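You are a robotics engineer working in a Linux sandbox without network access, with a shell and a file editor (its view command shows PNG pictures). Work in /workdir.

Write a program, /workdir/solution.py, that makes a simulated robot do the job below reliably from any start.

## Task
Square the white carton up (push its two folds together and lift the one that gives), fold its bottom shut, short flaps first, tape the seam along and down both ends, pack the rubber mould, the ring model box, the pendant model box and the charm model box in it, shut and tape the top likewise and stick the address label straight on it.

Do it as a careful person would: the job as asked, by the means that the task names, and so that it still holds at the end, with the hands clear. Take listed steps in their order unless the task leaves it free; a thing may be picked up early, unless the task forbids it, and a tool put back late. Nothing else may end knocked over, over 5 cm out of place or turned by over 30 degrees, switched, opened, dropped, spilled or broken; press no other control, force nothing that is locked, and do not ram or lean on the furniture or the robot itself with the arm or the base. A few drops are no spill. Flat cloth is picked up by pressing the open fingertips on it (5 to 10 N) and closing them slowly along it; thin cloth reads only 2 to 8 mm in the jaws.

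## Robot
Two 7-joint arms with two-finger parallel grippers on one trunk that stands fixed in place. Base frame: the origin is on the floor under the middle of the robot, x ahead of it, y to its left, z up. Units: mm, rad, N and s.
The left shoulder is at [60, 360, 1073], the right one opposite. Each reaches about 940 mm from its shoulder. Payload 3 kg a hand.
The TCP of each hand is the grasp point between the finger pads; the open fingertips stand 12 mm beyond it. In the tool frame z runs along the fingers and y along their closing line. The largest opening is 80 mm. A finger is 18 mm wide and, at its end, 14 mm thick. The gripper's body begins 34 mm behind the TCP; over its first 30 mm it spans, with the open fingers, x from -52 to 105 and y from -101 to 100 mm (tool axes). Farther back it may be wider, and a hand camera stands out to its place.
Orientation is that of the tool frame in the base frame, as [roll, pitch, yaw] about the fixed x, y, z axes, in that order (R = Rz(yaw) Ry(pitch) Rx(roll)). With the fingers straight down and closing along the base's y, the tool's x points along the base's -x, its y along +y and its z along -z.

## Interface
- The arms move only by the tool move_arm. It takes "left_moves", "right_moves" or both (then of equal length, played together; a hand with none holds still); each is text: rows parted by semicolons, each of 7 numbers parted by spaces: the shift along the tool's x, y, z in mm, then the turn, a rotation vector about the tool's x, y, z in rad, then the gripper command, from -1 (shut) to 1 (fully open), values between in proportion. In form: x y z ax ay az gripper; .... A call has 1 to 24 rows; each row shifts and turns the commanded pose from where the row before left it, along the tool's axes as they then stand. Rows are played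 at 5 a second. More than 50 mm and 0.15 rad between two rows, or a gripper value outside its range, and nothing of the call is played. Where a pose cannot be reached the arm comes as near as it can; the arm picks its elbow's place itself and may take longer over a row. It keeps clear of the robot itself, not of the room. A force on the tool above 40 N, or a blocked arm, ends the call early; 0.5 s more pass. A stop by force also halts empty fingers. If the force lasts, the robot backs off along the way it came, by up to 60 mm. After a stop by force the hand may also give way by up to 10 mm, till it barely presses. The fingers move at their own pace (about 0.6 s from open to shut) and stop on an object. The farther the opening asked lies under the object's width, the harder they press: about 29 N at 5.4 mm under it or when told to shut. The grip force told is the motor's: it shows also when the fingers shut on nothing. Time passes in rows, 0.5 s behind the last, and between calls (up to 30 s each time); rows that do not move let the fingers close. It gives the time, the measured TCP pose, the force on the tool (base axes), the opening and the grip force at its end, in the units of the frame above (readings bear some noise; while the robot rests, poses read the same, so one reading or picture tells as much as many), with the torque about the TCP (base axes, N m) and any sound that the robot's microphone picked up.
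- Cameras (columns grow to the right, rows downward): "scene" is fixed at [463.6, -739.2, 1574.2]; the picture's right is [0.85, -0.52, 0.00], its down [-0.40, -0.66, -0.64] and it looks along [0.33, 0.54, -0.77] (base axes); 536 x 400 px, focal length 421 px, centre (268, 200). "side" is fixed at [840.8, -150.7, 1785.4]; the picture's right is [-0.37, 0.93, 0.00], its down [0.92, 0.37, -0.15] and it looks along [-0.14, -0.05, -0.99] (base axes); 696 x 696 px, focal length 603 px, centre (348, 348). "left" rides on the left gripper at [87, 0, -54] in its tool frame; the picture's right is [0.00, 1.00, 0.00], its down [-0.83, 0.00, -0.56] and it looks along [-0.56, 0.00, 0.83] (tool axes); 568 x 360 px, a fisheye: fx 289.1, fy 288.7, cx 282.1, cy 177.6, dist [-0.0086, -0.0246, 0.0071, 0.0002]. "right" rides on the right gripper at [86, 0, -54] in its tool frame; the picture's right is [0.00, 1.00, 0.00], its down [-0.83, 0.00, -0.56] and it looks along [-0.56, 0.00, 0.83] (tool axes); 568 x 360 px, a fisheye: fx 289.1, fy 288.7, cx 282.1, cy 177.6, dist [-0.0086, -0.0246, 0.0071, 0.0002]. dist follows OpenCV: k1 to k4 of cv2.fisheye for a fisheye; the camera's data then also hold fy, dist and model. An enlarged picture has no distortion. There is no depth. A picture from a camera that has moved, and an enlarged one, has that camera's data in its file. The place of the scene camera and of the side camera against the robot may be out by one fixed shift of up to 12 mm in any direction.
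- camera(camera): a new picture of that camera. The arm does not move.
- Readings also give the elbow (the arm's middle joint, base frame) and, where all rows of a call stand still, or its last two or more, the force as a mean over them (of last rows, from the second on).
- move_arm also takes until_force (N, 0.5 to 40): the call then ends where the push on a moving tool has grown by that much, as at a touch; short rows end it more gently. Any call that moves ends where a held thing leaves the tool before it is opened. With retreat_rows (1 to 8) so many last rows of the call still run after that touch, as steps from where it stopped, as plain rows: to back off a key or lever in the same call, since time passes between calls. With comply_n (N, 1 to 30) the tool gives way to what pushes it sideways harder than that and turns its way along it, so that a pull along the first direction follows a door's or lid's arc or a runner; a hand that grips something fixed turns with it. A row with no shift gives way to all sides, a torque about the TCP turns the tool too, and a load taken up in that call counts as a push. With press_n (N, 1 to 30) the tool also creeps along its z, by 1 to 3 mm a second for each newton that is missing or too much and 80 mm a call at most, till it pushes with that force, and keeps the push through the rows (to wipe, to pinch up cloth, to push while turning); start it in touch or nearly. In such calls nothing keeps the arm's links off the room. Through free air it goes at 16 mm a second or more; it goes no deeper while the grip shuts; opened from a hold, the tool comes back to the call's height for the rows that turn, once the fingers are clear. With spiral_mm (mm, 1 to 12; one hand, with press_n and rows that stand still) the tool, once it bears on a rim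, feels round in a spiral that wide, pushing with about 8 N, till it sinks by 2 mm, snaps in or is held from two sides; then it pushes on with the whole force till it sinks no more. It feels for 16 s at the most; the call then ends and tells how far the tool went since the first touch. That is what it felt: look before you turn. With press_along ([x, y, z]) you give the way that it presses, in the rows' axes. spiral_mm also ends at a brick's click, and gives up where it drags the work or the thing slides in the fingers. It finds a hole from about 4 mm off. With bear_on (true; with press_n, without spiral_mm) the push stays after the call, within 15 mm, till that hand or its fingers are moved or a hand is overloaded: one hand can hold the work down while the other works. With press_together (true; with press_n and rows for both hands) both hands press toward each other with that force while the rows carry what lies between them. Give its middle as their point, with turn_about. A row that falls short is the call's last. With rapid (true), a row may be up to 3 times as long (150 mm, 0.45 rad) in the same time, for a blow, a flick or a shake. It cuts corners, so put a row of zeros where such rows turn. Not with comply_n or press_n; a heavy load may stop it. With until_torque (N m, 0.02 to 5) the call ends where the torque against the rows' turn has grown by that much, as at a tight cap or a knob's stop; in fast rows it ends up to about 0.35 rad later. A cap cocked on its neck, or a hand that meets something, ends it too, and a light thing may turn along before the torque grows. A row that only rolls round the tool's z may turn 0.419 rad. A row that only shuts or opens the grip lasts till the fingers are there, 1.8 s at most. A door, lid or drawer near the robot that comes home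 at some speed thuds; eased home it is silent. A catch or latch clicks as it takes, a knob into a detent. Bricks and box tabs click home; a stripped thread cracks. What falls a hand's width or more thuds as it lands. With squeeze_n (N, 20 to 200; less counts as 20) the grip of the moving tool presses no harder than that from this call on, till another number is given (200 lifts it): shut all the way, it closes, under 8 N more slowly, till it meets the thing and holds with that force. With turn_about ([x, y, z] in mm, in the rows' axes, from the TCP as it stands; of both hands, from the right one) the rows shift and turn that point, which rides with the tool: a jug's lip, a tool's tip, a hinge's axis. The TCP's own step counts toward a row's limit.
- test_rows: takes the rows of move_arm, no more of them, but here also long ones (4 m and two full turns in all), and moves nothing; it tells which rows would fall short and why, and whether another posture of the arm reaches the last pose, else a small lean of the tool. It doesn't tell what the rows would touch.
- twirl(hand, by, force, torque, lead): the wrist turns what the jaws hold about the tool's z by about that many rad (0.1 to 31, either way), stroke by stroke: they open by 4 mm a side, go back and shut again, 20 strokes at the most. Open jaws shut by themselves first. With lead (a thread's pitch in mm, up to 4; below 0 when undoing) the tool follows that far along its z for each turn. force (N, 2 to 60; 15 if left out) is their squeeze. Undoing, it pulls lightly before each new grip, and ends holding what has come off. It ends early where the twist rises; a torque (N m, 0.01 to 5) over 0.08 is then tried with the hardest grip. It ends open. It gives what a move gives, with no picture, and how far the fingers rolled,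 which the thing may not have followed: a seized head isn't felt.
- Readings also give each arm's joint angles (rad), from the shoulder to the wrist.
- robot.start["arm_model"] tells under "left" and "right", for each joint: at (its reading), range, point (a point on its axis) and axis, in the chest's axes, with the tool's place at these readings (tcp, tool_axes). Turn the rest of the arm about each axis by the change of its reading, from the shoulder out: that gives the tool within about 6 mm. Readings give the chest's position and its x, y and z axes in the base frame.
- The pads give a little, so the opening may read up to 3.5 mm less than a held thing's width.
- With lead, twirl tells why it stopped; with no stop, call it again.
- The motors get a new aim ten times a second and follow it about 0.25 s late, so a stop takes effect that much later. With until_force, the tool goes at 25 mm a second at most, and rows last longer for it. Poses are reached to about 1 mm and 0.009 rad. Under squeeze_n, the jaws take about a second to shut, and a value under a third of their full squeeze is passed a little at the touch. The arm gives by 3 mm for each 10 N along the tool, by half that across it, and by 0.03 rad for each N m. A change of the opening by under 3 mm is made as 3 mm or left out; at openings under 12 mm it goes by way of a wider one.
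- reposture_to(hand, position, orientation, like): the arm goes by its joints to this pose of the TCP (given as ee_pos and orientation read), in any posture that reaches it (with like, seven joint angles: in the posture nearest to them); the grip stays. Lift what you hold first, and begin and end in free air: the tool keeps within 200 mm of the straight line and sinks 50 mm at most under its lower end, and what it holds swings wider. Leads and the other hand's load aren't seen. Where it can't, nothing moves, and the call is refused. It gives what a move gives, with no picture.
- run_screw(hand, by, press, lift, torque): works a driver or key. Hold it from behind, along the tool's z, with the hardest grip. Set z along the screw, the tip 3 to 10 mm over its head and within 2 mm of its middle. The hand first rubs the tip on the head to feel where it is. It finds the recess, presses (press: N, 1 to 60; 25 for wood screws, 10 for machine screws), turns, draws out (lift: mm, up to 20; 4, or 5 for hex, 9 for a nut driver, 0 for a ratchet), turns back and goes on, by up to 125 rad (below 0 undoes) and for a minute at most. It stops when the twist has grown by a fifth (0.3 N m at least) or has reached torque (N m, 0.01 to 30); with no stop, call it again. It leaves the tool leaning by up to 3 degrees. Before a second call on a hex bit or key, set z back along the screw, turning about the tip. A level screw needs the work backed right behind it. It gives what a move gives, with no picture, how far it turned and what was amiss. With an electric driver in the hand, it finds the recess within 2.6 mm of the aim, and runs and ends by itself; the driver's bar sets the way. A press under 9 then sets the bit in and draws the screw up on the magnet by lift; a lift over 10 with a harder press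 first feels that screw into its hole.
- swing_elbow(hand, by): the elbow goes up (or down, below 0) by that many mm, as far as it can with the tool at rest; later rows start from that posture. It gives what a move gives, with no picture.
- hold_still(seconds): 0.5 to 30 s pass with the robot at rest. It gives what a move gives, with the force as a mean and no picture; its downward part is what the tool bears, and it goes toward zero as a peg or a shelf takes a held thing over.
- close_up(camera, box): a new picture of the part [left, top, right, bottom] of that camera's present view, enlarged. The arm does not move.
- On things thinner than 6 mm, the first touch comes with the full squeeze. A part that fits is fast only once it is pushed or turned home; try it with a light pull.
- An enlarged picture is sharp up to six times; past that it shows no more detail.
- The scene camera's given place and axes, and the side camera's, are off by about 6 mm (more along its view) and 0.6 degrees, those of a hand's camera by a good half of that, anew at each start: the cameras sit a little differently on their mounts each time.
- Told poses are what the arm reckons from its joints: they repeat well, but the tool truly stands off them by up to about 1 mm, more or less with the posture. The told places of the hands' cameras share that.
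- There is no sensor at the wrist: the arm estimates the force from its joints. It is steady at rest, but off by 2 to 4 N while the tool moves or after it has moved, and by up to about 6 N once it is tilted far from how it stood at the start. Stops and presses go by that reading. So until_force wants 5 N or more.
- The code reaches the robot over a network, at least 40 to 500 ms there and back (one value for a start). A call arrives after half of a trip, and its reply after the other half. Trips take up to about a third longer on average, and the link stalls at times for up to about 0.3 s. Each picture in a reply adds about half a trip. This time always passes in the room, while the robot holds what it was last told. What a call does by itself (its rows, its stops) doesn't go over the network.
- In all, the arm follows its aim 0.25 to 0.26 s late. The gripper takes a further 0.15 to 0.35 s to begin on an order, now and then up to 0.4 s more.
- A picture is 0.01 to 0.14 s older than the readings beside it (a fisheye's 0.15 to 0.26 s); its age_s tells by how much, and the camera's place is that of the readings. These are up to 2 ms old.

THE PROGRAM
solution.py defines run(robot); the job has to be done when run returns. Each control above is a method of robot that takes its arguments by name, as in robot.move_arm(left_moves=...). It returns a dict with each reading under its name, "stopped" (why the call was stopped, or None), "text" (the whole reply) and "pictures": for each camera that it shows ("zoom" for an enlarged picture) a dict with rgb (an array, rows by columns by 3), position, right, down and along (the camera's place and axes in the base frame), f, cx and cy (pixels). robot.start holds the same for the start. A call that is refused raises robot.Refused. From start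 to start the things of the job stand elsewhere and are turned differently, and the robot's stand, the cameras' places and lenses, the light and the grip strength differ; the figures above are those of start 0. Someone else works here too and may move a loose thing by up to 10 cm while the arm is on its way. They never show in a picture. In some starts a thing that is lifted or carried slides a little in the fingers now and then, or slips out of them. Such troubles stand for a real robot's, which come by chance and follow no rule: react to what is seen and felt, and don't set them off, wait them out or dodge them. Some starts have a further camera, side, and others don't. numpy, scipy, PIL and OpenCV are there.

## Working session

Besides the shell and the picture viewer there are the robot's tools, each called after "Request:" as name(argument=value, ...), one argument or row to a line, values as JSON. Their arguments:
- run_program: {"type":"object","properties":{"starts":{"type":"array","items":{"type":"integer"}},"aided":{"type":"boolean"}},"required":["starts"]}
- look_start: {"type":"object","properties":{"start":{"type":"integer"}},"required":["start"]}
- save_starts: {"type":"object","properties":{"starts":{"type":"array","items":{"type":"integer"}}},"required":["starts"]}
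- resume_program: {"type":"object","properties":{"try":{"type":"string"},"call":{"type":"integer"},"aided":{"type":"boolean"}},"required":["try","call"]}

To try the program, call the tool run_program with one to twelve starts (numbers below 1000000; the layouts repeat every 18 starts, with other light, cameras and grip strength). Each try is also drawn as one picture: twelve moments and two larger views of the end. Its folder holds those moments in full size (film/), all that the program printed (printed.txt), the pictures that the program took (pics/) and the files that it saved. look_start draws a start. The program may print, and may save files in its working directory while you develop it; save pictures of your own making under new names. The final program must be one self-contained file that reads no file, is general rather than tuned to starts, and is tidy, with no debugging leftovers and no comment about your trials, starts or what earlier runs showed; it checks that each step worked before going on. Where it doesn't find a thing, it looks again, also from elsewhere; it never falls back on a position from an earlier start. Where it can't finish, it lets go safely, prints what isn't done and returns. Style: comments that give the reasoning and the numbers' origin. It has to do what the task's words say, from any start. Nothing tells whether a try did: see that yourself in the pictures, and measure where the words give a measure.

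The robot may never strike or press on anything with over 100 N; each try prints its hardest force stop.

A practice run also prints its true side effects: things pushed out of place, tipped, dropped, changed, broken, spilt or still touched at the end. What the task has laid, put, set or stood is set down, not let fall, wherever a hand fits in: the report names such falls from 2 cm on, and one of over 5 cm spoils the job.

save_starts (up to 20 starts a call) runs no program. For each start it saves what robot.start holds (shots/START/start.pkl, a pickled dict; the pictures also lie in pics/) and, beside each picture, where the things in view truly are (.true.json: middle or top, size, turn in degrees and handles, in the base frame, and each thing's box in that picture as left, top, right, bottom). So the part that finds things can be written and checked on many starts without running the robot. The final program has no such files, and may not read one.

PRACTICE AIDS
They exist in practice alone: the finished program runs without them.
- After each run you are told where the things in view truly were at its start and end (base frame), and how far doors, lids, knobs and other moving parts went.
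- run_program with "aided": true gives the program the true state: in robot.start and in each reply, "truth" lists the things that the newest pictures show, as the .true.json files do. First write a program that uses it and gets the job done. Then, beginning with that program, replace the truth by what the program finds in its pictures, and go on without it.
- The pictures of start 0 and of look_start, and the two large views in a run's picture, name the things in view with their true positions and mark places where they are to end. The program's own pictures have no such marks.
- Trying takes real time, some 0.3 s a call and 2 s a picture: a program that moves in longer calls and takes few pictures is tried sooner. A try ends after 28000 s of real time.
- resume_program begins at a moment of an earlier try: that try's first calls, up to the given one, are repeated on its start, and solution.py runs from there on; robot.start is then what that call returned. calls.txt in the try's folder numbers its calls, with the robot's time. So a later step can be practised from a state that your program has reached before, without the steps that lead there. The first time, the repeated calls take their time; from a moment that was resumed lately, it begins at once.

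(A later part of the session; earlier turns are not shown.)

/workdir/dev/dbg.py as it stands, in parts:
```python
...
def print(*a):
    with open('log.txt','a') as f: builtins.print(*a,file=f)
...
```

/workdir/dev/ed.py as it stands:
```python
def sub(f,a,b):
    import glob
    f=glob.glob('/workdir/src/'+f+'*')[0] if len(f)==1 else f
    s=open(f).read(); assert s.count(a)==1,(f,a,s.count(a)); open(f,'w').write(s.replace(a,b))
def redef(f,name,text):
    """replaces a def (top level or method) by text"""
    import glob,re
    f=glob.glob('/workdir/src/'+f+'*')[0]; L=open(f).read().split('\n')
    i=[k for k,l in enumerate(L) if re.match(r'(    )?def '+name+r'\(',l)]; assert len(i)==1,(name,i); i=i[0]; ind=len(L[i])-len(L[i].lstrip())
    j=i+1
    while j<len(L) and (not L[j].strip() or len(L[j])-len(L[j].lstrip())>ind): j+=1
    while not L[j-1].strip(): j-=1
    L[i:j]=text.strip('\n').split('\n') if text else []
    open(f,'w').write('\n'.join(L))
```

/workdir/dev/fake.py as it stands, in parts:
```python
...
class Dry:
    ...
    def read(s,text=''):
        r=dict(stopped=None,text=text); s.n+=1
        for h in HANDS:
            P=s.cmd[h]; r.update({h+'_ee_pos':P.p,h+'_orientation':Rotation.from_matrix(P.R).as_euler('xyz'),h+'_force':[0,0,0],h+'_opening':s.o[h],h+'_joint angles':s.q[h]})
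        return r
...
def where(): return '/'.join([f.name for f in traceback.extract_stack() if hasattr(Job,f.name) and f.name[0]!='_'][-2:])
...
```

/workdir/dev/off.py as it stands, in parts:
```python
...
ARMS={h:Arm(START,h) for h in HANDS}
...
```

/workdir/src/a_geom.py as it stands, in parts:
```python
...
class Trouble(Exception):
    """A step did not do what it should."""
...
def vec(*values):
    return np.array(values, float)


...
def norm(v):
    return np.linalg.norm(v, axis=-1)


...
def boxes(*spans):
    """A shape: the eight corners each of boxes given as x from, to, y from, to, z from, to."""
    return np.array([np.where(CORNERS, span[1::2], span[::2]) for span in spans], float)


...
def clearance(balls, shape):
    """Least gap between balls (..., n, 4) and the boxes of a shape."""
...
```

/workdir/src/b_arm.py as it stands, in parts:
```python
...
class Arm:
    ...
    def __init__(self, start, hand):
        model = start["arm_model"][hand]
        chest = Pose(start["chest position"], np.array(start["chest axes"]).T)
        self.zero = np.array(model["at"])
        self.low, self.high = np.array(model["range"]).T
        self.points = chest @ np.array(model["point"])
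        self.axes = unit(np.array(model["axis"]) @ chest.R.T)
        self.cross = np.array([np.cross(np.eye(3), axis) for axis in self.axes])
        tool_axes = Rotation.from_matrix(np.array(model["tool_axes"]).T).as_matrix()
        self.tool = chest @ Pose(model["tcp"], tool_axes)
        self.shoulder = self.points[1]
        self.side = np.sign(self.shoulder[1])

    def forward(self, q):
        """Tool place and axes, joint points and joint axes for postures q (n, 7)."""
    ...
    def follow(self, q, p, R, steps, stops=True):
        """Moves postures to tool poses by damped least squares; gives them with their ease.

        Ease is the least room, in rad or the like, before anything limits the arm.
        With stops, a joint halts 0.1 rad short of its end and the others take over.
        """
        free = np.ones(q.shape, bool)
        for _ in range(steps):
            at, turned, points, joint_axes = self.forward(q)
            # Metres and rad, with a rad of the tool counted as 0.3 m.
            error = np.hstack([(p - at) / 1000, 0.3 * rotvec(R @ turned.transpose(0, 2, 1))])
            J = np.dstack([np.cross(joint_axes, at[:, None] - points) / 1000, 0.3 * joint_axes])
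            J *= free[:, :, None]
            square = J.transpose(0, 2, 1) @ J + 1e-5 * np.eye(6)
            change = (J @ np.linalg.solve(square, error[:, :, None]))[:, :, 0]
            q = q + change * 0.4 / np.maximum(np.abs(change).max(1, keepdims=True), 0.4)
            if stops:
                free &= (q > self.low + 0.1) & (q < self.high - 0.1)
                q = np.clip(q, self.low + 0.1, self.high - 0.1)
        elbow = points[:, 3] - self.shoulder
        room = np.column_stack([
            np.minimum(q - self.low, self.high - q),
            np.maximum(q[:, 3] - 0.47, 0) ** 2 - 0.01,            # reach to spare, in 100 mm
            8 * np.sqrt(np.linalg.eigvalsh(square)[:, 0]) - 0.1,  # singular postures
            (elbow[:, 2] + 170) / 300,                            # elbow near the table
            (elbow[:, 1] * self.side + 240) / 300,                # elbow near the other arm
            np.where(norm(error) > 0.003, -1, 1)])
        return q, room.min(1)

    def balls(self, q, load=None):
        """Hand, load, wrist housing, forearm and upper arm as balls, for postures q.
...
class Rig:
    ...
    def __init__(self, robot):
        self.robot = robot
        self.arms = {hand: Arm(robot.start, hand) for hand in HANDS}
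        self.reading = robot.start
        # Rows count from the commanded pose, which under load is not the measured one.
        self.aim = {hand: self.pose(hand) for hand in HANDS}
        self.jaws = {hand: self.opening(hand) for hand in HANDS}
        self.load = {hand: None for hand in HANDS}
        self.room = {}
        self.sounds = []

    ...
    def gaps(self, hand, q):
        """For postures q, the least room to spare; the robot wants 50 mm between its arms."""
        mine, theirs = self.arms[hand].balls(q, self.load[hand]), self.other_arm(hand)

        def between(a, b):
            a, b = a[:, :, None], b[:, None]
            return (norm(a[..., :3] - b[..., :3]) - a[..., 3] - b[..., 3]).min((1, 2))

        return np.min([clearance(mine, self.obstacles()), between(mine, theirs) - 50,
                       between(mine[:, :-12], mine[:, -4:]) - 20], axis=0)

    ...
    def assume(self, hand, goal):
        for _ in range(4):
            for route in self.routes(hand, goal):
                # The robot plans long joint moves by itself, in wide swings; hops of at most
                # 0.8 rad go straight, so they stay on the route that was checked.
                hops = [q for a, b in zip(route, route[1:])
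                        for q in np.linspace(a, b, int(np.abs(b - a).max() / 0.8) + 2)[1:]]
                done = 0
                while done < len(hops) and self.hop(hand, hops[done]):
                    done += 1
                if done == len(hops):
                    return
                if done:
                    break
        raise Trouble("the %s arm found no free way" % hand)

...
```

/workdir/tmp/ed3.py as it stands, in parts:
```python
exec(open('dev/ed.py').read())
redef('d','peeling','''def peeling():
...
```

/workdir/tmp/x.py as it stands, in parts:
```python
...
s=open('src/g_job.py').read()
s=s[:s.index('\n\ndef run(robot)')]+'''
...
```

View /workdir/runs/097_start45/film.png

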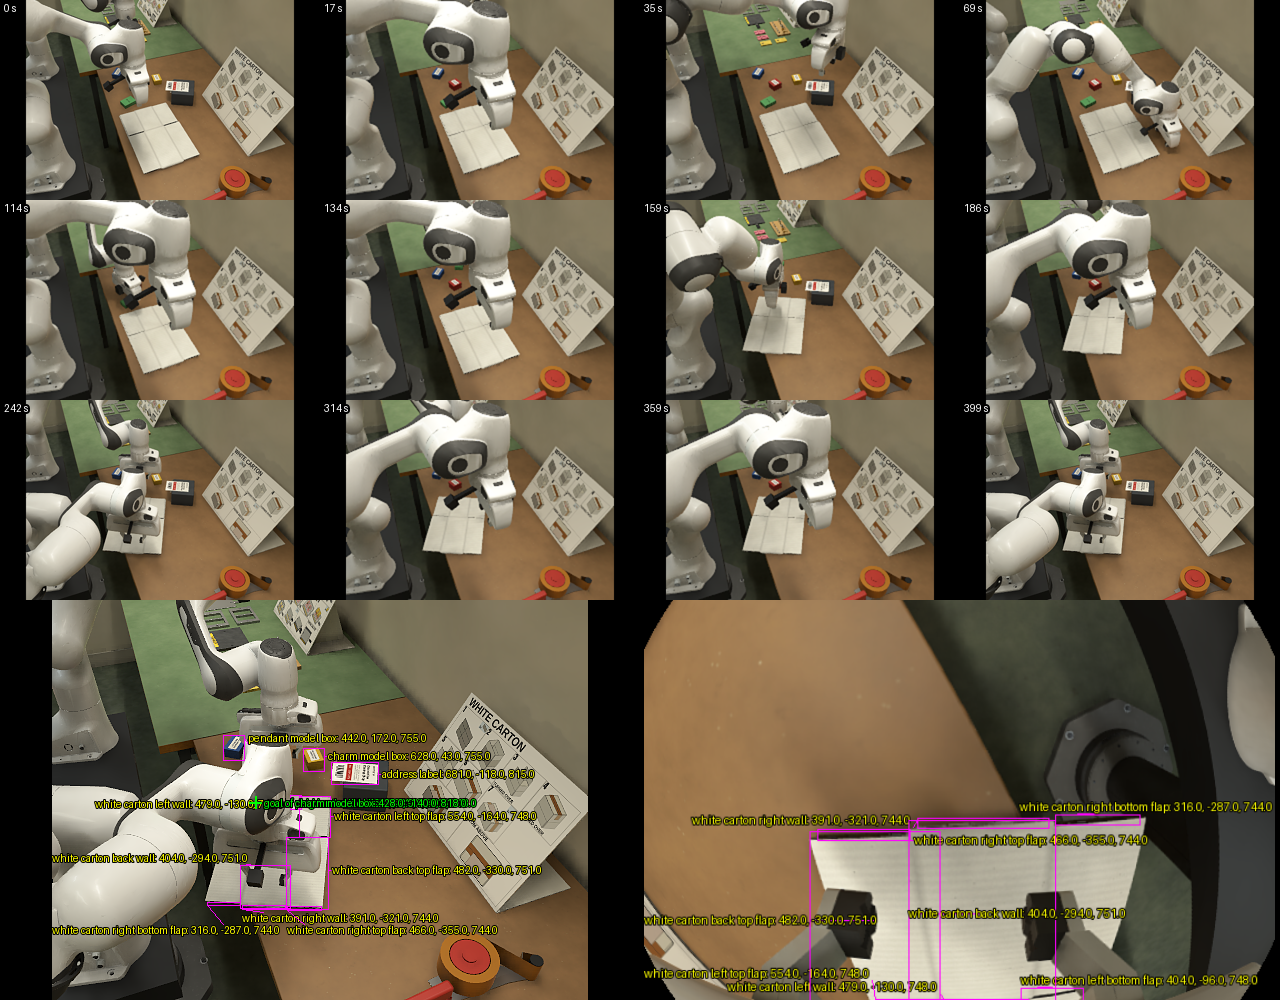

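```bash
cd /workdir && echo "OOPS=4" > dev/e1.py; for r in 085_start10 094_start8 097_start46; do echo $r; grep -B1 -A1 "hop .* False" runs/$r/log.txt | cut -c1-170 | head -14; done; cat dev/dry.sh; cat dev/fake.py | head -80
```

```text
085_start10
== 8 pack the pendant model box #510 t=890
   hop right False d0.57 err 0.57 0.0s [ 1.47  0.47  0.14  2.36 -0.38  1.25  1.13] [ 1.6   0.17 -0.43  2.19 -0.33  1.35  0.99] 
  see pendant #519 [528.4  20.8 739.9] 0.6 moved 0.9 0.0 q90/1 true [528.0, 21.0, 755.0] -179.0
--
== 9 pack the charm model box #543 t=948
   hop right False d0.73 err 0.73 0.0s [-0.15  0.78  1.93  2.77 -0.34  0.78  1.06] [-0.23  0.43  1.19  2.3  -0.09  1.14  0.74] 
  see charm #551 [400.5 -47.1 739.9] -54.7 moved 2.1 0.5 q88/1 true [401.0, -49.0, 755.0] 125.0
094_start8
   hop right True d0.79 err 0.34 3.5s [-0.09 -1.42  0.38  1.35 -0.95  2.47 -3.55] [ 0.68 -1.06 -0.35  1.89 -0.78  1.68 -3.39] 
   hop right False d0.52 err 0.52 0.0s [-0.27 -0.8   0.7   1.51 -0.99  2.35 -3.46] [ 0.24 -1.21  0.72  1.29 -1.26  2.77 -3.35] 
   hop right False d0.76 err 0.76 0.0s [-0.11 -0.45  1.04  1.53 -1.21  2.51 -3.3 ] [ 0.24 -1.21  0.72  1.29 -1.26  2.77 -3.35] 
   hop right False d0.57 err 0.57 0.0s [-0.02 -0.64  0.95  1.47 -1.22  2.57 -3.32] [ 0.24 -1.21  0.72  1.29 -1.26  2.77 -3.35] 
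   hop right False d0.56 err 0.56 0.0s [-0.03 -0.65  0.96  1.47 -1.22  2.58 -3.32] [ 0.24 -1.21  0.72  1.29 -1.26  2.77 -3.35] 
   hop right False d0.56 err 0.56 0.0s [-0.01 -0.65  0.96  1.48 -1.22  2.57 -3.32] [ 0.24 -1.21  0.72  1.29 -1.26  2.77 -3.35] 
   hop right False d0.57 err 0.57 0.0s [-0.03 -0.64  0.94  1.47 -1.22  2.58 -3.31] [ 0.24 -1.21  0.72  1.29 -1.26  2.77 -3.35] 
   hop right False d0.56 err 0.56 0.0s [-0.02 -0.65  0.96  1.48 -1.19  2.55 -3.29] [ 0.24 -1.21  0.72  1.29 -1.26  2.77 -3.35] 
   hop right False d0.59 err 0.59 0.0s [ 0.01 -0.62  0.97  1.46 -1.19  2.62 -3.27] [ 0.24 -1.21  0.72  1.29 -1.26  2.77 -3.35] 
   hop right False d0.58 err 0.58 0.0s [ 0.01 -0.63  0.93  1.47 -1.2   2.54 -3.3 ] [ 0.24 -1.21  0.72  1.29 -1.26  2.77 -3.35] 
   hop right False d0.59 err 0.59 0.0s [-0.01 -0.62  0.92  1.45 -1.23  2.54 -3.26] [ 0.24 -1.21  0.72  1.29 -1.26  2.77 -3.35] 
   hop right False d0.58 err 0.58 0.0s [-0.04 -0.63  0.95  1.52 -1.17  2.6  -3.39] [ 0.24 -1.21  0.72  1.29 -1.26  2.77 -3.35] 
   hop right False d0.60 err 0.60 0.0s [-0.02 -0.61  1.    1.45 -1.15  2.53 -3.34] [ 0.24 -1.21  0.72  1.29 -1.26  2.77 -3.35] 
   hop right False d0.60 err 0.60 0.0s [-0.08 -0.61  0.99  1.53 -1.25  2.65 -3.33] [ 0.24 -1.21  0.72  1.29 -1.26  2.77 -3.35] 
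097_start46
  see carton #563 [ 477.1 -253.1  788.9] -9.5 moved 3.3 0.3 q97/1 sk91.9 [-1. -2. -1. -2.] TRUE [ 478.8 -254.   790. ] y171.0 sk[88.1] Kt-1 fb90 ft-1 rb90 rt-2 
   hop right False d0.77 err 0.77 0.0s [ 0.67  0.44  1.34  2.93 -0.53  1.49 -3.25] [-0.1   0.79  1.57  2.79 -0.72  1.49 -3.23] 
  .stow t=1050 r p[ 468.3 -299.7  958.6] F[ 2.7  1.  -0.5] o43.6
#!/bin/bash
cd /workdir; export OMP_NUM_THREADS=1; echo "$@" | xargs -n1 -P2 python3 dev/fake.py 2>&1 | sort -n | sed 's/\[ */[/g; s/  */ /g'
"""kinematics-only dry run of the whole job: python3 dev/fake.py layouts..."""
import sys,builtins,traceback
exec(open('/workdir/dev/off.py').read())
LOG=[]
def print(*a): LOG.append(' '.join(map(str,a)))
def st(*a): pass
snap=tr=gr=st
class Dry:
    class Refused(Exception): pass
    def __init__(s):
        s.start=START; s.q={h:vec(*START[h+'_joint angles']) for h in HANDS}; s.cmd={h:s.fk(h) for h in HANDS}; s.o=dict.fromkeys(HANDS,80.); s.n=0; s.worst=(1,'')
        s.start=dict(START,**s.read())
    def fk(s,h): p,R=ARMS[h].forward(s.q[h][None])[:2]; return Pose(p[0],R[0])
    def read(s,text=''):
        r=dict(stopped=None,text=text); s.n+=1
        for h in HANDS:
            P=s.cmd[h]; r.update({h+'_ee_pos':P.p,h+'_orientation':Rotation.from_matrix(P.R).as_euler('xyz'),h+'_force':[0,0,0],h+'_opening':s.o[h],h+'_joint angles':s.q[h]})
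        return r
    def move_arm(s,**k):
        text=''; rig=s.job.rig; rows={h:[vec(*map(float,r.split())) for r in k[h+'_moves'].split(';')] for h in HANDS if h+'_moves' in k}
        for i in range(len(list(rows.values())[0])):
            for h in rows:
                r=rows[h][i]; s.cmd[h]=P=s.cmd[h]@Pose(r[:3],Rotation.from_rotvec(r[3:6]).as_matrix()); o=40*(r[6]+1)
                if o>0: s.o[h]=o; s.shut=getattr(s,'shut',set())-{h}
                elif h not in getattr(s,'shut',()):
                    s.o[h]=0; s.shut|={h}
                    for n in ['gun',*GOODS]:
                        if n in rig.room and distances(P.p[None],rig.room[n])[0]<8: s.o[h]=np.ptp(s.job.eyes.places[n]@THINGS[n].shape@P.R[:,1])
                q,e=ARMS[h].follow(s.q[h][None],P.p[None],P.R[None],6); s.q[h]=q[0]
                if e[0]<s.worst[0]: s.worst=(round(e[0],2),h[0]+':'+where())
                if e[0]<=-1: text+=h+' hand out of'; s.cmd[h]=s.fk(h)
            a,b=[ARMS[h].balls(s.q[h][None])[0] for h in HANDS]; g=(norm(a[:,None,:3]-b[:,:3])-a[:,None,3]-b[:,3]).min()
            if g<s.near[0] and 'fold_long' not in where(): s.near=(round(g),where())
            for h,B in zip(HANDS,(a,b)):
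                for n in ['leaflet','feeder','gun','neighbours',*GOODS]:
                    if n in rig.room and distances(s.cmd[h].p[None],rig.room[n])[0]>30:
                        g=clearance(B,rig.room[n])
                        if g<s.hit[0] and not (n=='feeder' and 'take_label' in where()): s.hit=(round(float(g)),n.split()[0],where())
        return s.read(text)
    def reposture_to(s,hand,like,**k): s.q[hand]=vec(*like); s.cmd[hand]=s.fk(hand); return s.read()
def where(): return '/'.join([f.name for f in traceback.extract_stack() if hasattr(Job,f.name) and f.name[0]!='_'][-2:])
def invent(N):
    g=np.random.default_rng(N); U=g.uniform; f=g.choice([333,383,383,433,433,433,483,533]); c=g.choice([-325,-275,-225,-175,-125]); l,r=c+600,c-600
    room={'bench':boxes((f,2000,-1500,1500,0,740)),'neighbours':boxes(*[(f+b,2000,e+s*a,s*1500,0,740+h) for e,s in((l,1),(r,-1)) for b,a,h in((0,30,45),(300,100,280))])}
    while True:
        R=dict(room); pl={}; R['leaflet']=spot(f+U(414,492),c+U(-95,80),740,U(-10,14))@LEAFLET
        for n,b in dict(carton=(110,306,-80,50,-130,-23),gun=(127,266,-442,-265,-10,36),feeder=(254,364,206,382,-29,29),**{n:(40,314,180,515,0,180) for n in GOODS}).items():
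            for _ in range(200):
                P=spot(f+U(*b[:2]),c+U(*b[2:4]),740,U(*b[4:])); sh=P@THINGS[n].bulk; pts=filled(sh); pts[:,2]=747
                if min(clearance(pts,v*(1,1,0)+np.where(CORNERS[:,2:],800,700)*Z if k!='leaflet' else v) for k,v in R.items() if k not in room)>20: break
            else: break
            pl[n],R[n]=P,sh
        else: return R,pl,(f,r,l)
def state(L):
    if L>=100: return invent(L)
    L%=18
    fs=[f for f in sorted(glob.glob('/workdir/runs/*/ck_01.pkl')) if int(f.split('start')[1].split('/')[0].split('_')[0])%18==L and f.split('/')[3]>'080']
    if fs: c=pickle.load(open(fs[-1],'rb'))['state']; e=unplain(c['eyes']); return c['rig']['room'],e['places'],(e['front'],e['right'],e['left'])
    r,e,_=world(L); return r.room,e.places,(e.front,e.right,e.left)
_check=check
def check(w,c):
    if 'between the hands' not in c and 'label' not in c: _check(w,c)
shown=lambda *a:np.ones(1); locate=lambda s,g,*a:(g,1)
def dry(N,until=99):
    rng=np.random.default_rng(N); LOG.clear()
    robot=Dry(); robot.near=robot.hit=(99,''); job=robot.job=Job(robot); rig,e=job.rig,job.eyes; rig.room,e.places,(e.front,e.right,e.left)=state(N); e.top=740
    e.shoot=lambda h:1; e.flap=lambda k,p:e.upper[k]; e.taped=e.sees_packed=lambda *a:True
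    def rec(n,p):
        P=e.places[n]; k=1 if n=='carton' else .4; return e.place(n,Pose(P.p+k*vec(*rng.normal(0,1.5,2),0),turn(Z,k*rng.normal(0,.5))@P.R))
    e.recognise=rec
    def touch(h,by,force=6): rig.shift(h,by-10*unit(by),step=20); return rig.pose(h)
    def bear(h,f,along=-Z,most=20): rig.shift(h,.6*f*along); return .6*f*along
    rig.touch,rig.bear=touch,bear; rig.heard=lambda s:s=='rip'
    _site=job.planner.site
    def site(*a): w,r=_site(*a); print('site','same' if r is a[0] else '%d,%d,%d'%(*r.p[:2],r.yaw),('+%d '%w.onward)*(w.onward>0)+';'); return w,r
    _as=job.set_aside
    def aside(n,sw,hand_over=False): print('  aside',n,hand_over); job.swept=sw; return _as(n,sw,hand_over)
    job.set_aside=aside
    job.planner.site=site; t=time.time(); res='ok'
    if abs(e.places['feeder'].yaw)>90: e.place('feeder',e.places['feeder']@spot(0,0,0,180))
```

```bash
cd /workdir && cat src/e_eyes.py
```

```text
# ---------------------------------------------------------------- finding things

class Thing:
    """What to look for: the colour and shape of a telling part, and the room the whole takes up."""

    def __init__(self, colour, shape, bulk=None, detail=None):
        self.colour, self.shape, self.bulk = colour, shape, shape if bulk is None else bulk
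        self.detail, self.size = detail, np.ptp(shape, (0, 1))

    def fallen(self):
        """One of the goods as it would be on its other faces."""
        return [Thing(self.colour, brick(*np.sort(np.delete(self.size, up))[::-1], self.size[up])) for up in (0, 1)]

    def locate(self, guess, pictures, rise):
        if self.detail is None:
            return locate(self.shape, guess, pictures, self.colour, rise=rise)
        return locate(np.vstack([self.shape, self.detail]), guess, pictures, None, rise=rise)


GOODS = {"rubber mould": Thing("green", brick(66, 48, 21)),
         "ring model box": Thing("red", brick(52, 52, 36)),
         "pendant model box": Thing("blue", brick(70, 48, 30)),
         "charm model box": Thing("amber", brick(60, 45, 30))}
# The flat carton lies on its left part only. The gun is known by its handle (x toward its
# roll), the feeder by the label on it (x away from the label's free end).
THINGS = {"carton": Thing("white", boxes((-178, 30, -122, 122, 6, 7), (-80, 178, -123, 123, 11, 12),
                                          (-180, 180, -47, 47, 6, 8))),
          "gun": Thing("red", boxes((-64, 64, -10.5, 10.5, 14, 44)),
                       boxes((-66, 70, -12, 12, 0, 46), (66, 178, -30, 82, 0, 59), (150, 242, -48, 25, 0, 59)),
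                       spot(121, 26.5, 55) @ disc(35.7)),
          "feeder": Thing("white", boxes((-57, 57, -38, 38, 74.5, 75)),
                          boxes((-33, 86, -61, 61, 0, 76), (-57, -33, -38, 38, 70, 76))),
          **GOODS}
LEAFLET = Pose(0 * Z, turn(Y, 30)) @ boxes((0, 3, -210, 210, 0, 300))      # an A3 sheet, leaning back
CAMERA = vec(86.5, 0, -54)      # in the tool frame; it looks 34 degrees past the fingers' direction
# Camera x, y, heading and angle from the vertical. They cover the arms' common reach, and their
# headings differ widely so that they also show how the cameras are mounted.
SURVEY = {"left": ((430, 250, 0, 25), (460, -60, 60, 30), (480, 0, -15, 18), (600, 420, -80, 45)),
          "right": ((500, -240, 10, 22), (600, -200, -75, 35), (430, -520, 0, 25), (600, -580, 80, 45))}


def viewpoint(place, yaw, angle):
    R = lean(turn(Z, yaw) @ X, angle - 34)
    return Pose(place - R @ CAMERA, R)


def carton_shape(lower, upper, skew=90):
    """The opened carton: how far in the flaps of each end are, and the angle between its walls.

    The flaps are listed as far, left, near, right. Shut ones join, as tape hides their seam.
    """
    parts = []
    sides = 2 * [(LENGTH / 2, WIDTH / 2, SHORT_CREASE), (WIDTH / 2, LENGTH / 2, LONG_CREASE)]
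    for k, (out, half, height) in enumerate(sides):
        side = spot(0, 0, 0, 90 * k)
        parts.append(side @ boxes((out, out + BOARD, -half, half, -height, height)))
        for end, angle in ((-1, lower[k]), (1, upper[k])):
            crease = side @ Pose(vec(out + BOARD / 2, 0, height), turn(Y, -angle))
            parts.append(crease @ brick(BOARD, 2 * half - 4, FLAP + (angle == 90)) * (1, 1, end))
    return np.vstack(parts) @ np.array([X, vec(cos(skew), sin(skew), 0), Z])


class Eyes:
    """The hand cameras and what they have found; keeps the rig's picture of the room up to date."""

    def __init__(self, rig):
        self.rig = rig
        self.mounts, self.bench_colour, self.places, self.heights = {}, {}, {}, {}
        self.things, self.rounds = dict(THINGS), dict.fromkeys(HANDS, 0)
        self.lifted = set()                             # the goods that may have fallen over
        self.top = self.front = self.right = self.left = None
        self.lower = self.upper = self.skew = None      # of the carton, once it is opened

    def shoot(self, hand):
        rig = self.rig
        picture = Picture(rig.robot.camera(camera=hand)["pictures"][hand], hand)
        jaw = rig.opening(hand) / 2
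        finger = boxes((-11, 11, jaw - 2, jaw + 19, -34, 13), (-14, 16, jaw - 3, jaw + 35, -34, -12),
                       (-30, 33, 0, 100, -45, -31))
        picture.hide(rig.pose(hand) @ np.vstack([finger, finger * (1, -1, 1)]))
        if rig.load[hand] is not None:
            picture.hide(rig.pose(hand) @ (1.15 * rig.load[hand][None, :, :3]))
        picture.hide(np.array([ball[:3] + 0.9 * ball[3] * (2 * CORNERS - 1) @ picture.pose.R.T
                               for ball in rig.other_arm(hand)[0]
                               if (picture.pose.inverse() @ ball[:3])[2] > ball[3]]).reshape(-1, 8, 3))
        if self.mounts:
            picture.pose = picture.told @ self.mounts[hand]
            picture.sort_colours(self.bench_colour[hand])
        return picture

    def look(self, hand, target, yaw, distance=360, angle=35):
        """A picture of a point, from as near that heading as the arm comes with ease."""
        views = []
        for aside in (0, -20, 20, -45, 45, -75, 75):
            for slant in (angle, angle - 15, angle + 10):
                ray = turn(Z, yaw + aside) @ vec(sin(slant), 0, -cos(slant))
                # The fingers hide the far side of the picture, so the camera aims beyond the point.
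                views.append([viewpoint(target - distance * ray, yaw + aside, slant + 8)])
        self.rig.travel(hand, *views)
        return self.shoot(hand)

    def look_round(self, hand):
        """Pictures of that hand's half of the bench, from other places each time."""
        dx, dy, turned = ((0, 0, 0), (-30, 40, 10), (-30, -40, -10))[self.rounds[hand] % 3]
        self.rounds[hand] += 1
        self.rig.park(OTHER[hand])
        pictures = []
        for x, y, yaw, angle in SURVEY[hand]:
            self.rig.travel(hand, [viewpoint(vec(x + dx, y + dy, 1180), yaw + turned, angle)])
            pictures.append(self.shoot(hand))
        return pictures

    def survey(self):
        """Calibrates the cameras and finds the bench and all on it."""
        rig = self.rig
        lowest = min(rig.pose(hand).p[2] for hand in HANDS)
        rig.room["bench"] = boxes((200, 2000, -1500, 1500, 0, min(lowest, 980) - 40))
        pictures = self.look_round("left") + self.look_round("right")
        details = shared_details(pictures, lowest - 270)
        self.mounts, points = calibrate(pictures, *details)
        for hand in HANDS:
            pixels = np.vstack([p.rgb[p.seen > 0.99] for p in pictures if p.hand == hand]).astype(float)
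            self.bench_colour[hand] = np.median(pixels[pixels[:, 0] > 1.4 * pixels[:, 2]], axis=0)
        for picture in pictures:
            picture.pose = picture.told @ self.mounts[picture.hand]
            picture.sort_colours(self.bench_colour[picture.hand])
        # The lowest details are those on the flat carton; each thing found then tells the height better.
        self.top = np.percentile(points[:, 2], 5) - 6
        self.furnish(pictures, points, rise=8)
        seen = self.top - 1

        probes = [Pose(p, lean(X, 0)) for p in self.free_spots(vec(500, -400, 0), 50)]
        room = clearance(carried(*stacked(probes), OPEN_HAND), rig.obstacles("bench"))
        rig.travel("right", *[[probes[i] + 50 * Z, probes[i]] for i in np.flatnonzero(room > 20)[:30]])
        self.top = rig.touch("right", -75 * Z).p[2] - TIP - 0.5
        rig.shift("right", 120 * Z)
        self.mounts, points = calibrate(pictures, *details, rise=self.top - seen)
        for picture in pictures:
            picture.pose = picture.told @ self.mounts[picture.hand]
        self.furnish(pictures, points)

    def furnish(self, pictures, points, rise=0):
        cells = plan(self.top, 2)
        bench = shown(pictures, cells, "bench") > 0.5
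        self.front = cells[np.argmax(bench.sum(1) > 0.3 * bench.sum(1).max()), 0, 0]
        self.right, self.left = cells[0, bench.sum(0) > 0.4 * bench.sum(0).max(), 1][[0, -1]]
        # The benches on either side are not mapped; the arms keep above and off them.
        self.rig.room["bench"] = boxes((self.front, 2000, -1500, 1500, 0, self.top))
        self.rig.room["neighbours"] = boxes(*[
            (self.front + back, 2000, edge + side * aside, side * 1500, 0, self.top + height)
            for edge, side in ((self.left, 1), (self.right, -1))
            for back, aside, height in ((0, 30, 45), (300, 100, 280))])
        for name in THINGS:
            if not self.recognise(name, pictures, rise):
                raise Trouble("the %s was not found" % name)
            if rise:
                self.top = np.median(list(self.heights.values()))
        self.find_leaflet(pictures, points)

    def find_leaflet(self, pictures, points):
        """Its print gives many details in one leaning plane; its outline then gives its ends."""
        points = points[(points[:, 1] < self.left) & (points[:, 1] > self.right) & (points[:, 0] > self.front)]
        points = points[distances(points, self.rig.obstacles("leaflet")) > 15]
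        votes = []
        for yaw in range(-45, 46):
            local = spot(0, 0, self.top, yaw).inverse() @ points
            foot = local[:, 0] - local[:, 2] * sin(30) / cos(30)
            for x in foot[::len(foot) // 40 + 1]:
                along = local[np.abs(foot - x) < 4, 1]
                votes.append((len(along), x, np.percentile(along, [5, 95]).mean(), yaw))
        if votes:
            _, x, y, yaw = max(votes)
            guess = spot(0, 0, self.top, yaw) @ spot(x, y, 0)
            self.rig.room["leaflet"] = locate(LEAFLET, guess, pictures, "white", 40)[0] @ LEAFLET

    def recognise(self, name, pictures, rise=2):
        """Finds a thing in these pictures, where it was or else anywhere; gives its pose or None."""
        if name == "carton" and self.skew:
            return self.measure_carton(pictures)
        known, rig = self.things[name], self.rig

        def guesses():
            if name in self.places:
                yield known, spot(*self.places[name].p[:2], self.top, self.places[name].yaw)
            others = np.reshape(rig.obstacles(name, "bench", "neighbours"), (-1, 8, 3))
            rest = [picture.without(others) for picture in pictures]
            for thing in [known] + (known.fallen() if name in self.lifted else []):
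                for guess in search(thing.shape, rest, thing.colour, self.top, rig.obstacles(name)):
                    yield thing, self.facing(name, guess, pictures)
                    if name in GOODS:
                        yield thing, guess @ spot(0, 0, 0, 70)

        def fits():
            for thing, guess in guesses():
                pose, share = thing.locate(guess, pictures, rise)
                # The label's red band is too narrow to tell its ends apart before the fit.
                yield (thing, self.facing(name, pose, pictures) if name == "feeder" else pose), share

        found = best_fit(fits(), 0.6)
        if found:
            self.things[name], place = found
            self.heights[name] = place.p[2]
            # The cameras' places are least sure along their view, so that is the way to the bench.
            view = np.mean([unit(place.p - picture.pose.p) for picture in pictures], axis=0)
            return self.place(name, place + view * (self.top - place.p[2]) / view[2])

    def place(self, name, pose):
        opened = name == "carton" and self.skew
        bulk = carton_shape(self.lower, self.upper, self.skew) if opened else self.things[name].bulk
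        self.places[name], self.rig.room[name] = pose, pose @ bulk
        return pose

    def measure_carton(self, pictures):
        """Fits the opened carton's pose, skew and upper flaps, from where it was or near there."""
        was = self.places["carton"]

        def pose(numbers):
            return Pose(was.p + vec(*numbers[:2], 0), turn(Z, numbers[2]) @ was.R)

        def model(numbers):
            return pose(numbers) @ carton_shape(self.lower, numbers[4:], numbers[3])

        def fits():
            spread = vec(14, 14, 4, 6, *np.where(self.upper == 90, 0, 14))
            shifts = np.mgrid[-90:91:45, -90:91:45, -24:25:24].reshape(3, -1).T
            for shift in shifts[np.argsort(norm(shifts / spread[:3]))[:35]]:
                numbers, share = fit(model, vec(*shift, self.skew, *self.upper), spread, pictures)
                # One edge may pass for another, so a fit far from where it was has to be the better.
                yield numbers, share - 0.12 * (norm(numbers[:2]) > 25)

        numbers = best_fit(fits(), 0.65)
        if numbers is not None:
            self.skew, self.upper = numbers[3], numbers[4:]
            return self.place("carton", pose(numbers))

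    def flap(self, k, pictures):
        """The angle of an upper flap. A fit only tries angles near the expected one; this tries all."""
        def support(angle):
            upper = np.where(np.arange(4) == k, angle, self.upper)
            shape = self.places["carton"] @ carton_shape(self.lower, upper, self.skew)
            return sum((picture.edges(shape, None, 2)[2].max(1) - 0.6).sum() for picture in pictures)

        # A flap in view adds about 50 at its true angle.
        best = max(range(-8, 91, 4), key=support)
        if support(best) > support(self.upper[k]) + 25:
            self.expect(k, best)
        return self.upper[k]

    def expect(self, flaps, angles):
        """Takes it that some upper flaps now stand at such angles."""
        self.upper = self.upper.copy()
        self.upper[flaps] = angles
        self.place("carton", self.places["carton"])

    def taped(self, end, picture):
        """Whether tape runs along half the seam and some 45 mm down that end (1: far, -1: near).

        Tape has over three times as much red to its blue as the card beside it; gloss lessens that.
        """
        lid = np.linspace(vec(5 * end, 0, LID), vec(100 * end, 0, LID), 12)
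        wall = np.linspace(vec(OUTER[0] * end, 0, LID - 10), vec(OUTER[0] * end, 0, LID - 48), 12)
        points = np.vstack([lid, wall]) + vec(0, -45, 45)[:, None, None] * Y
        warmth = sample(picture.shade, picture.project(self.places["carton"] @ points)) @ vec(0, 1, -1) / 1.5
        return (warmth[0] - warmth[1:].mean(0) > 0.35).reshape(2, -1).mean(1).min() > 0.8

    def sees_packed(self, name):
        """Looks down into the open carton for one of the goods; a quarter of its top will do."""
        carton = self.places["carton"]
        picture = self.look("right", carton.p, carton.yaw, 380, 5)
        inside = np.insert(np.dstack(np.mgrid[-100:101:2, -72:73:2]), 2, 0, axis=2)
        return 4 * shown([picture], carton @ inside, GOODS[name].colour).sum() > 650

    @staticmethod
    def facing(name, guess, pictures):
        """Settles which way round an oblong lies."""
        def evidence(pose):
            if name == "gun":
                return shown(pictures, pose @ boxes((100, 145, 5, 45, 50, 58)), "red", "amber").mean()
            if name == "feeder":
                return shown(pictures, pose @ boxes((-17, -10, -28, 28, 74, 75)), "red").mean()
            return pose.R[:, 0] @ vec(0.3, -1, 0)

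        return max(guess, guess @ spot(0, 0, 0, 180), key=evidence)

    def find(self, name, hand, pictures):
        """Like recognise, but looks again, and then from all round, if the thing isn't seen."""
        place = self.recognise(name, pictures) if pictures else None
        for yaw, angle in ((0, 25), (-90 * SIDE[hand], 15)):
            if not place and name in self.places:
                place = self.recognise(name, [self.look(hand, self.places[name].p, yaw, 420, angle)])
        for each in (hand, OTHER[hand]):
            place = place or self.recognise(name, self.look_round(each))
        if not place:
            raise Trouble("the %s was not found" % name)
        return place

    def free_spots(self, near, margin, swept=()):
        """Points well within the bench's edges with so much room round them, the nearest first."""
        points = plan(self.top, 16).reshape(-1, 3)
        x, y = points.T[:2]
        points = points[np.min([x - self.front, y - self.right, self.left - y], axis=0) > min(margin, 55)]
        room = distances(points, self.rig.obstacles("bench"))
        for ball in swept:
            if ball[2] - ball[3] < self.top + 50:
                room = np.minimum(room, norm(points[:, :2] - ball[:2]) - ball[3])
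        return sorted(points[room > margin], key=lambda p: norm((p - near)[:2]))
```

```bash
cd /workdir && export OMP_NUM_THREADS=1 && cat > tmp/ref.py <<'E'
exec(open('dev/off.py').read())
import re
def feats(h,q):
    a=ARMS[h]; B=a.balls(q[None])[0]; p,R,pts,ax=a.forward(q[None]); sh=a.shoulder
    def col(B):  # gap to the column under the shoulder
        c=B[:,:3].copy(); d=c-sh; d[:,2]=np.where(d[:,2]>0,d[:,2],np.minimum(d[:,2]+333,0)); return (norm(d)-B[:,3]).min()
    hs=B[-12:-9]; ua=B[-4:]
    btw=lambda a,b:(norm(a[:,None,:3]-b[:,:3])-a[:,None,3]-b[:,3]).min()
    sb=np.insert(sh+ax[0,1]*vec(-70,70)[:,None],3,60,axis=1)
    return np.round([col(B[:-12]),col(hs),btw(B[:-12],ua),btw(hs,ua),btw(hs,sb),btw(B[:-12],sb)]),p[0].round(),pts[0,3].round()
seen=set()
for f in ['runs/062_start0','runs/085_start10','runs/097_start45','runs/097_start46']:
    print(f)
    for l in open(f+'/log.txt'):
        m=re.match(r'\s+hop (\w+) False.*?\[(.*?)\] \[(.*?)\]',l)
        if m:
            for tag,s in(('REF',m[2]),('ok ',m[3])):
                q=vec(*map(float,s.split())); k=tuple(q.round(1))
                if k in seen: continue
                seen.add(k); print(tag,q,*feats(m[1],q))
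E
python3 tmp/ref.py
```

```text
runs/062_start0
runs/085_start10
REF [ 1.47  0.47  0.14  2.36 -0.38  1.25  1.13] [288. 344. 299. 289. 280. 291.] [ 97. -48. 785.] [  70. -144. 1318.]
ok  [ 1.6   0.17 -0.43  2.19 -0.33  1.35  0.99] [386. 407. 331. 327. 336. 305.] [290.  16. 952.] [  91. -232. 1372.]
REF [-0.15  0.78  1.93  2.77 -0.34  0.78  1.06] [283. 236. 231. 176. 122. 170.] [-116.  -38.  962.] [ 271. -313. 1318.]
ok  [-0.23  0.43  1.19  2.3  -0.09  1.14  0.74] [375. 391. 320. 314. 268. 253.] [271.  12. 906.] [ 233. -322. 1347.]
runs/097_start45
REF [ 1.2  -1.33 -1.49  2.85 -1.49  1.62 -0.23] [204. 153. 179.  93.  27. 126.] [ 356. -411.  865.] [  26. -674. 1155.]
ok  [ 1.44 -0.84 -1.47  2.77 -1.11  1.09  0.54] [226. 189. 196. 129.  63. 138.] [ 382. -320.  869.] [ 111. -598. 1290.]
ok  [ 1.32 -1.02 -1.48  2.81 -1.26  1.27  0.13] [237. 170. 208. 110.  45. 147.] [ 367. -359.  865.] [  74. -637. 1245.]
ok  [ 1.27 -1.19 -1.5   2.83 -1.38  1.43 -0.05] [219. 161. 194. 101.  35. 143.] [ 361. -377.  862.] [  52. -662. 1196.]
REF [ 1.24 -1.27 -1.5   2.84 -1.43  1.51 -0.14] [211. 157. 186.  97.  31. 135.] [ 359. -387.  863.] [  40. -670. 1172.]
REF [ 1.27 -1.28 -1.49  2.86 -1.43  1.51 -0.16] [205. 151. 179.  91.  25. 129.] [ 355. -370.  865.] [  50. -672. 1170.]
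REF [ 1.22 -1.25 -1.53  2.84 -1.44  1.54 -0.13] [204. 157. 186.  97.  30. 135.] [ 348. -404.  853.] [  35. -669. 1176.]
REF [ 1.25 -1.29 -1.5   2.87 -1.38  1.48 -0.08] [204. 148. 178.  88.  23. 130.] [ 345. -360.  864.] [  43. -672. 1166.]
ok  [ 1.29 -1.14 -1.47  2.83 -1.34  1.53 -0.07] [203. 162. 183. 102.  36. 131.] [ 345. -393.  864.] [  60. -655. 1212.]
REF [ 1.21 -1.33 -1.49  2.86 -1.49  1.62 -0.23] [200. 150. 176.  90.  24. 124.] [ 353. -405.  865.] [  29. -675. 1155.]
ok  [ 0.9  -1.04 -0.99  2.1  -0.81  1.73  0.08] [389. 404. 312. 323. 297. 267.] [ 420. -619. 1179.] [ -41. -598. 1272.]
ok  [ 1.03 -1.11 -1.25  2.48 -1.11  1.59 -0.1 ] [321. 280. 262. 220. 158. 194.] [ 418. -545.  990.] [ -13. -633. 1237.]
ok  [ 1.11 -1.14 -1.37  2.67 -1.26  1.51 -0.19] [265. 216. 219. 156.  90. 156.] [ 396. -477.  916.] [   8. -647. 1220.]
ok  [ 1.15 -1.16 -1.44  2.76 -1.33  1.47 -0.22] [234. 185. 199. 125.  58. 141.] [ 376. -439.  884.] [  18. -654. 1209.]
ok  [ 1.19 -1.27 -1.48  2.8  -1.42  1.54 -0.22] [221. 170. 191. 110.  43. 135.] [ 369. -418.  871.] [  25. -669. 1174.]
ok  [ 1.18 -1.18 -1.46  2.81 -1.38  1.47 -0.24] [218. 168. 187. 108.  42. 132.] [ 366. -417.  873.] [  26. -658. 1202.]
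runs/097_start46
REF [ 0.67  0.44  1.34  2.93 -0.53  1.49 -3.25] [ 49. 169. 109. 112.  46.  79.] [  41. -283.  859.] [ 129. -203. 1351.]
ok  [-0.1   0.79  1.57  2.79 -0.72  1.49 -3.23] [160. 203. 153. 143.  77. 104.] [  54. -171.  863.] [ 292. -300. 1295.]
```

```bash
cd /workdir && export OMP_NUM_THREADS=1 && cat > tmp/e.py <<'E'
exec(open('dev/ed.py').read())
sub('b','''        self.side = np.sign(self.shoulder[1])
''','''        self.side = np.sign(self.shoulder[1])
        self.refused = []       # postures that the robot would not take
''')
sub('b','''        elbow = points[:, 3] - self.shoulder
''','''        elbow = points[:, 3] - self.shoulder
        housing = points[:, 5] - 80 * self.side * joint_axes[:, 5] - self.shoulder
''')
sub('b','''            np.where(norm(error) > 0.003, -1, 1)])
''','''            (norm(housing) - 215) / 60,                           # wrist near the shoulder
            np.where(norm(error) > 0.003, -1, 1), *[norm(q - each) - 0.3 for each in self.refused]])
''')
sub('b','''        self.reading = robot.start
''','''        # The plate that the arms stand on, and their columns up to the shoulders.
        self.trunk = np.vstack([boxes((-300, 100, -400, 400, -900, -333), (-75, 75, -75, 75, -333, 0)) + arm.shoulder
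                                for arm in self.arms.values()])
        self.reading = robot.start
''')
sub('b','''                       between(mine[:, :-12], mine[:, -4:]) - 20], axis=0)''','''                       between(mine[:, :-12], mine[:, -4:]) - 20, clearance(mine[:, :-12], self.trunk)], axis=0)''')
sub('b','''        raise Trouble("the %s arm found no free way" % hand)''','''        self.arms[hand].refused.append(goal)
        raise Trouble("the %s arm found no free way" % hand)''')
E
python3 tmp/e.py; sed -n 80,120p dev/fake.py; timeout 570 dev/dry.sh 9 10
```

```text
    if abs(e.places['feeder'].yaw)>90: e.place('feeder',e.places['feeder']@spot(0,0,0,180))
    T=[]
    for name,step in job.steps[1:until]:
        def go():
            try: step()
            except Exception as x: T.append('%s: %s @%s'%(name,x,'/'.join(f.name for f in traceback.extract_tb(x.__traceback__)[2:]))); raise
        if not job.attempt(go): res='FAIL'; break
    res+=' %d %s'%(len(T),list(dict.fromkeys(T)))*bool(T)
    builtins.print(N,res,'%ds'%(time.time()-t),'n%d'%robot.n,'ease',*robot.worst,'arms',*robot.near,'hit',*robot.hit,'|',' '.join(l[5:] if l[0]=='s' else l.split()[1][:3]+('!' if 'True' in l else '') for l in LOG if l.startswith(('site','  aside'))),flush=True)
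    return job
if __name__=='__main__':
    for N in sys.argv[1:]: job=dry(int(N))
9 ok 1 ['stick the label on: the left arm did not reach its pose @lay_label/shift/go/move'] 475s n761 ease -1.0 l:address/lay_label arms 29 address/lay_label hit -4 neighbours turn_over/roll | 420,-400,-119 ; 500,40,3 +140 ; rub rin cha 405,-60,5 ; 420,-140,-11 ; rin cha! 540,20,11 +40 ; 330,40,-11 ;
10 ok 319s n669 ease 0.19 l:erect/lock arms 29 address/lay_label hit 5 charm turn_over/roll | 477,-360,-113 ; rin 500,-240,15 +140 ; 477,-160,5 ; 477,-260,-11 ; 515,-220,11 +140 ; 597,-240,0 ;
```

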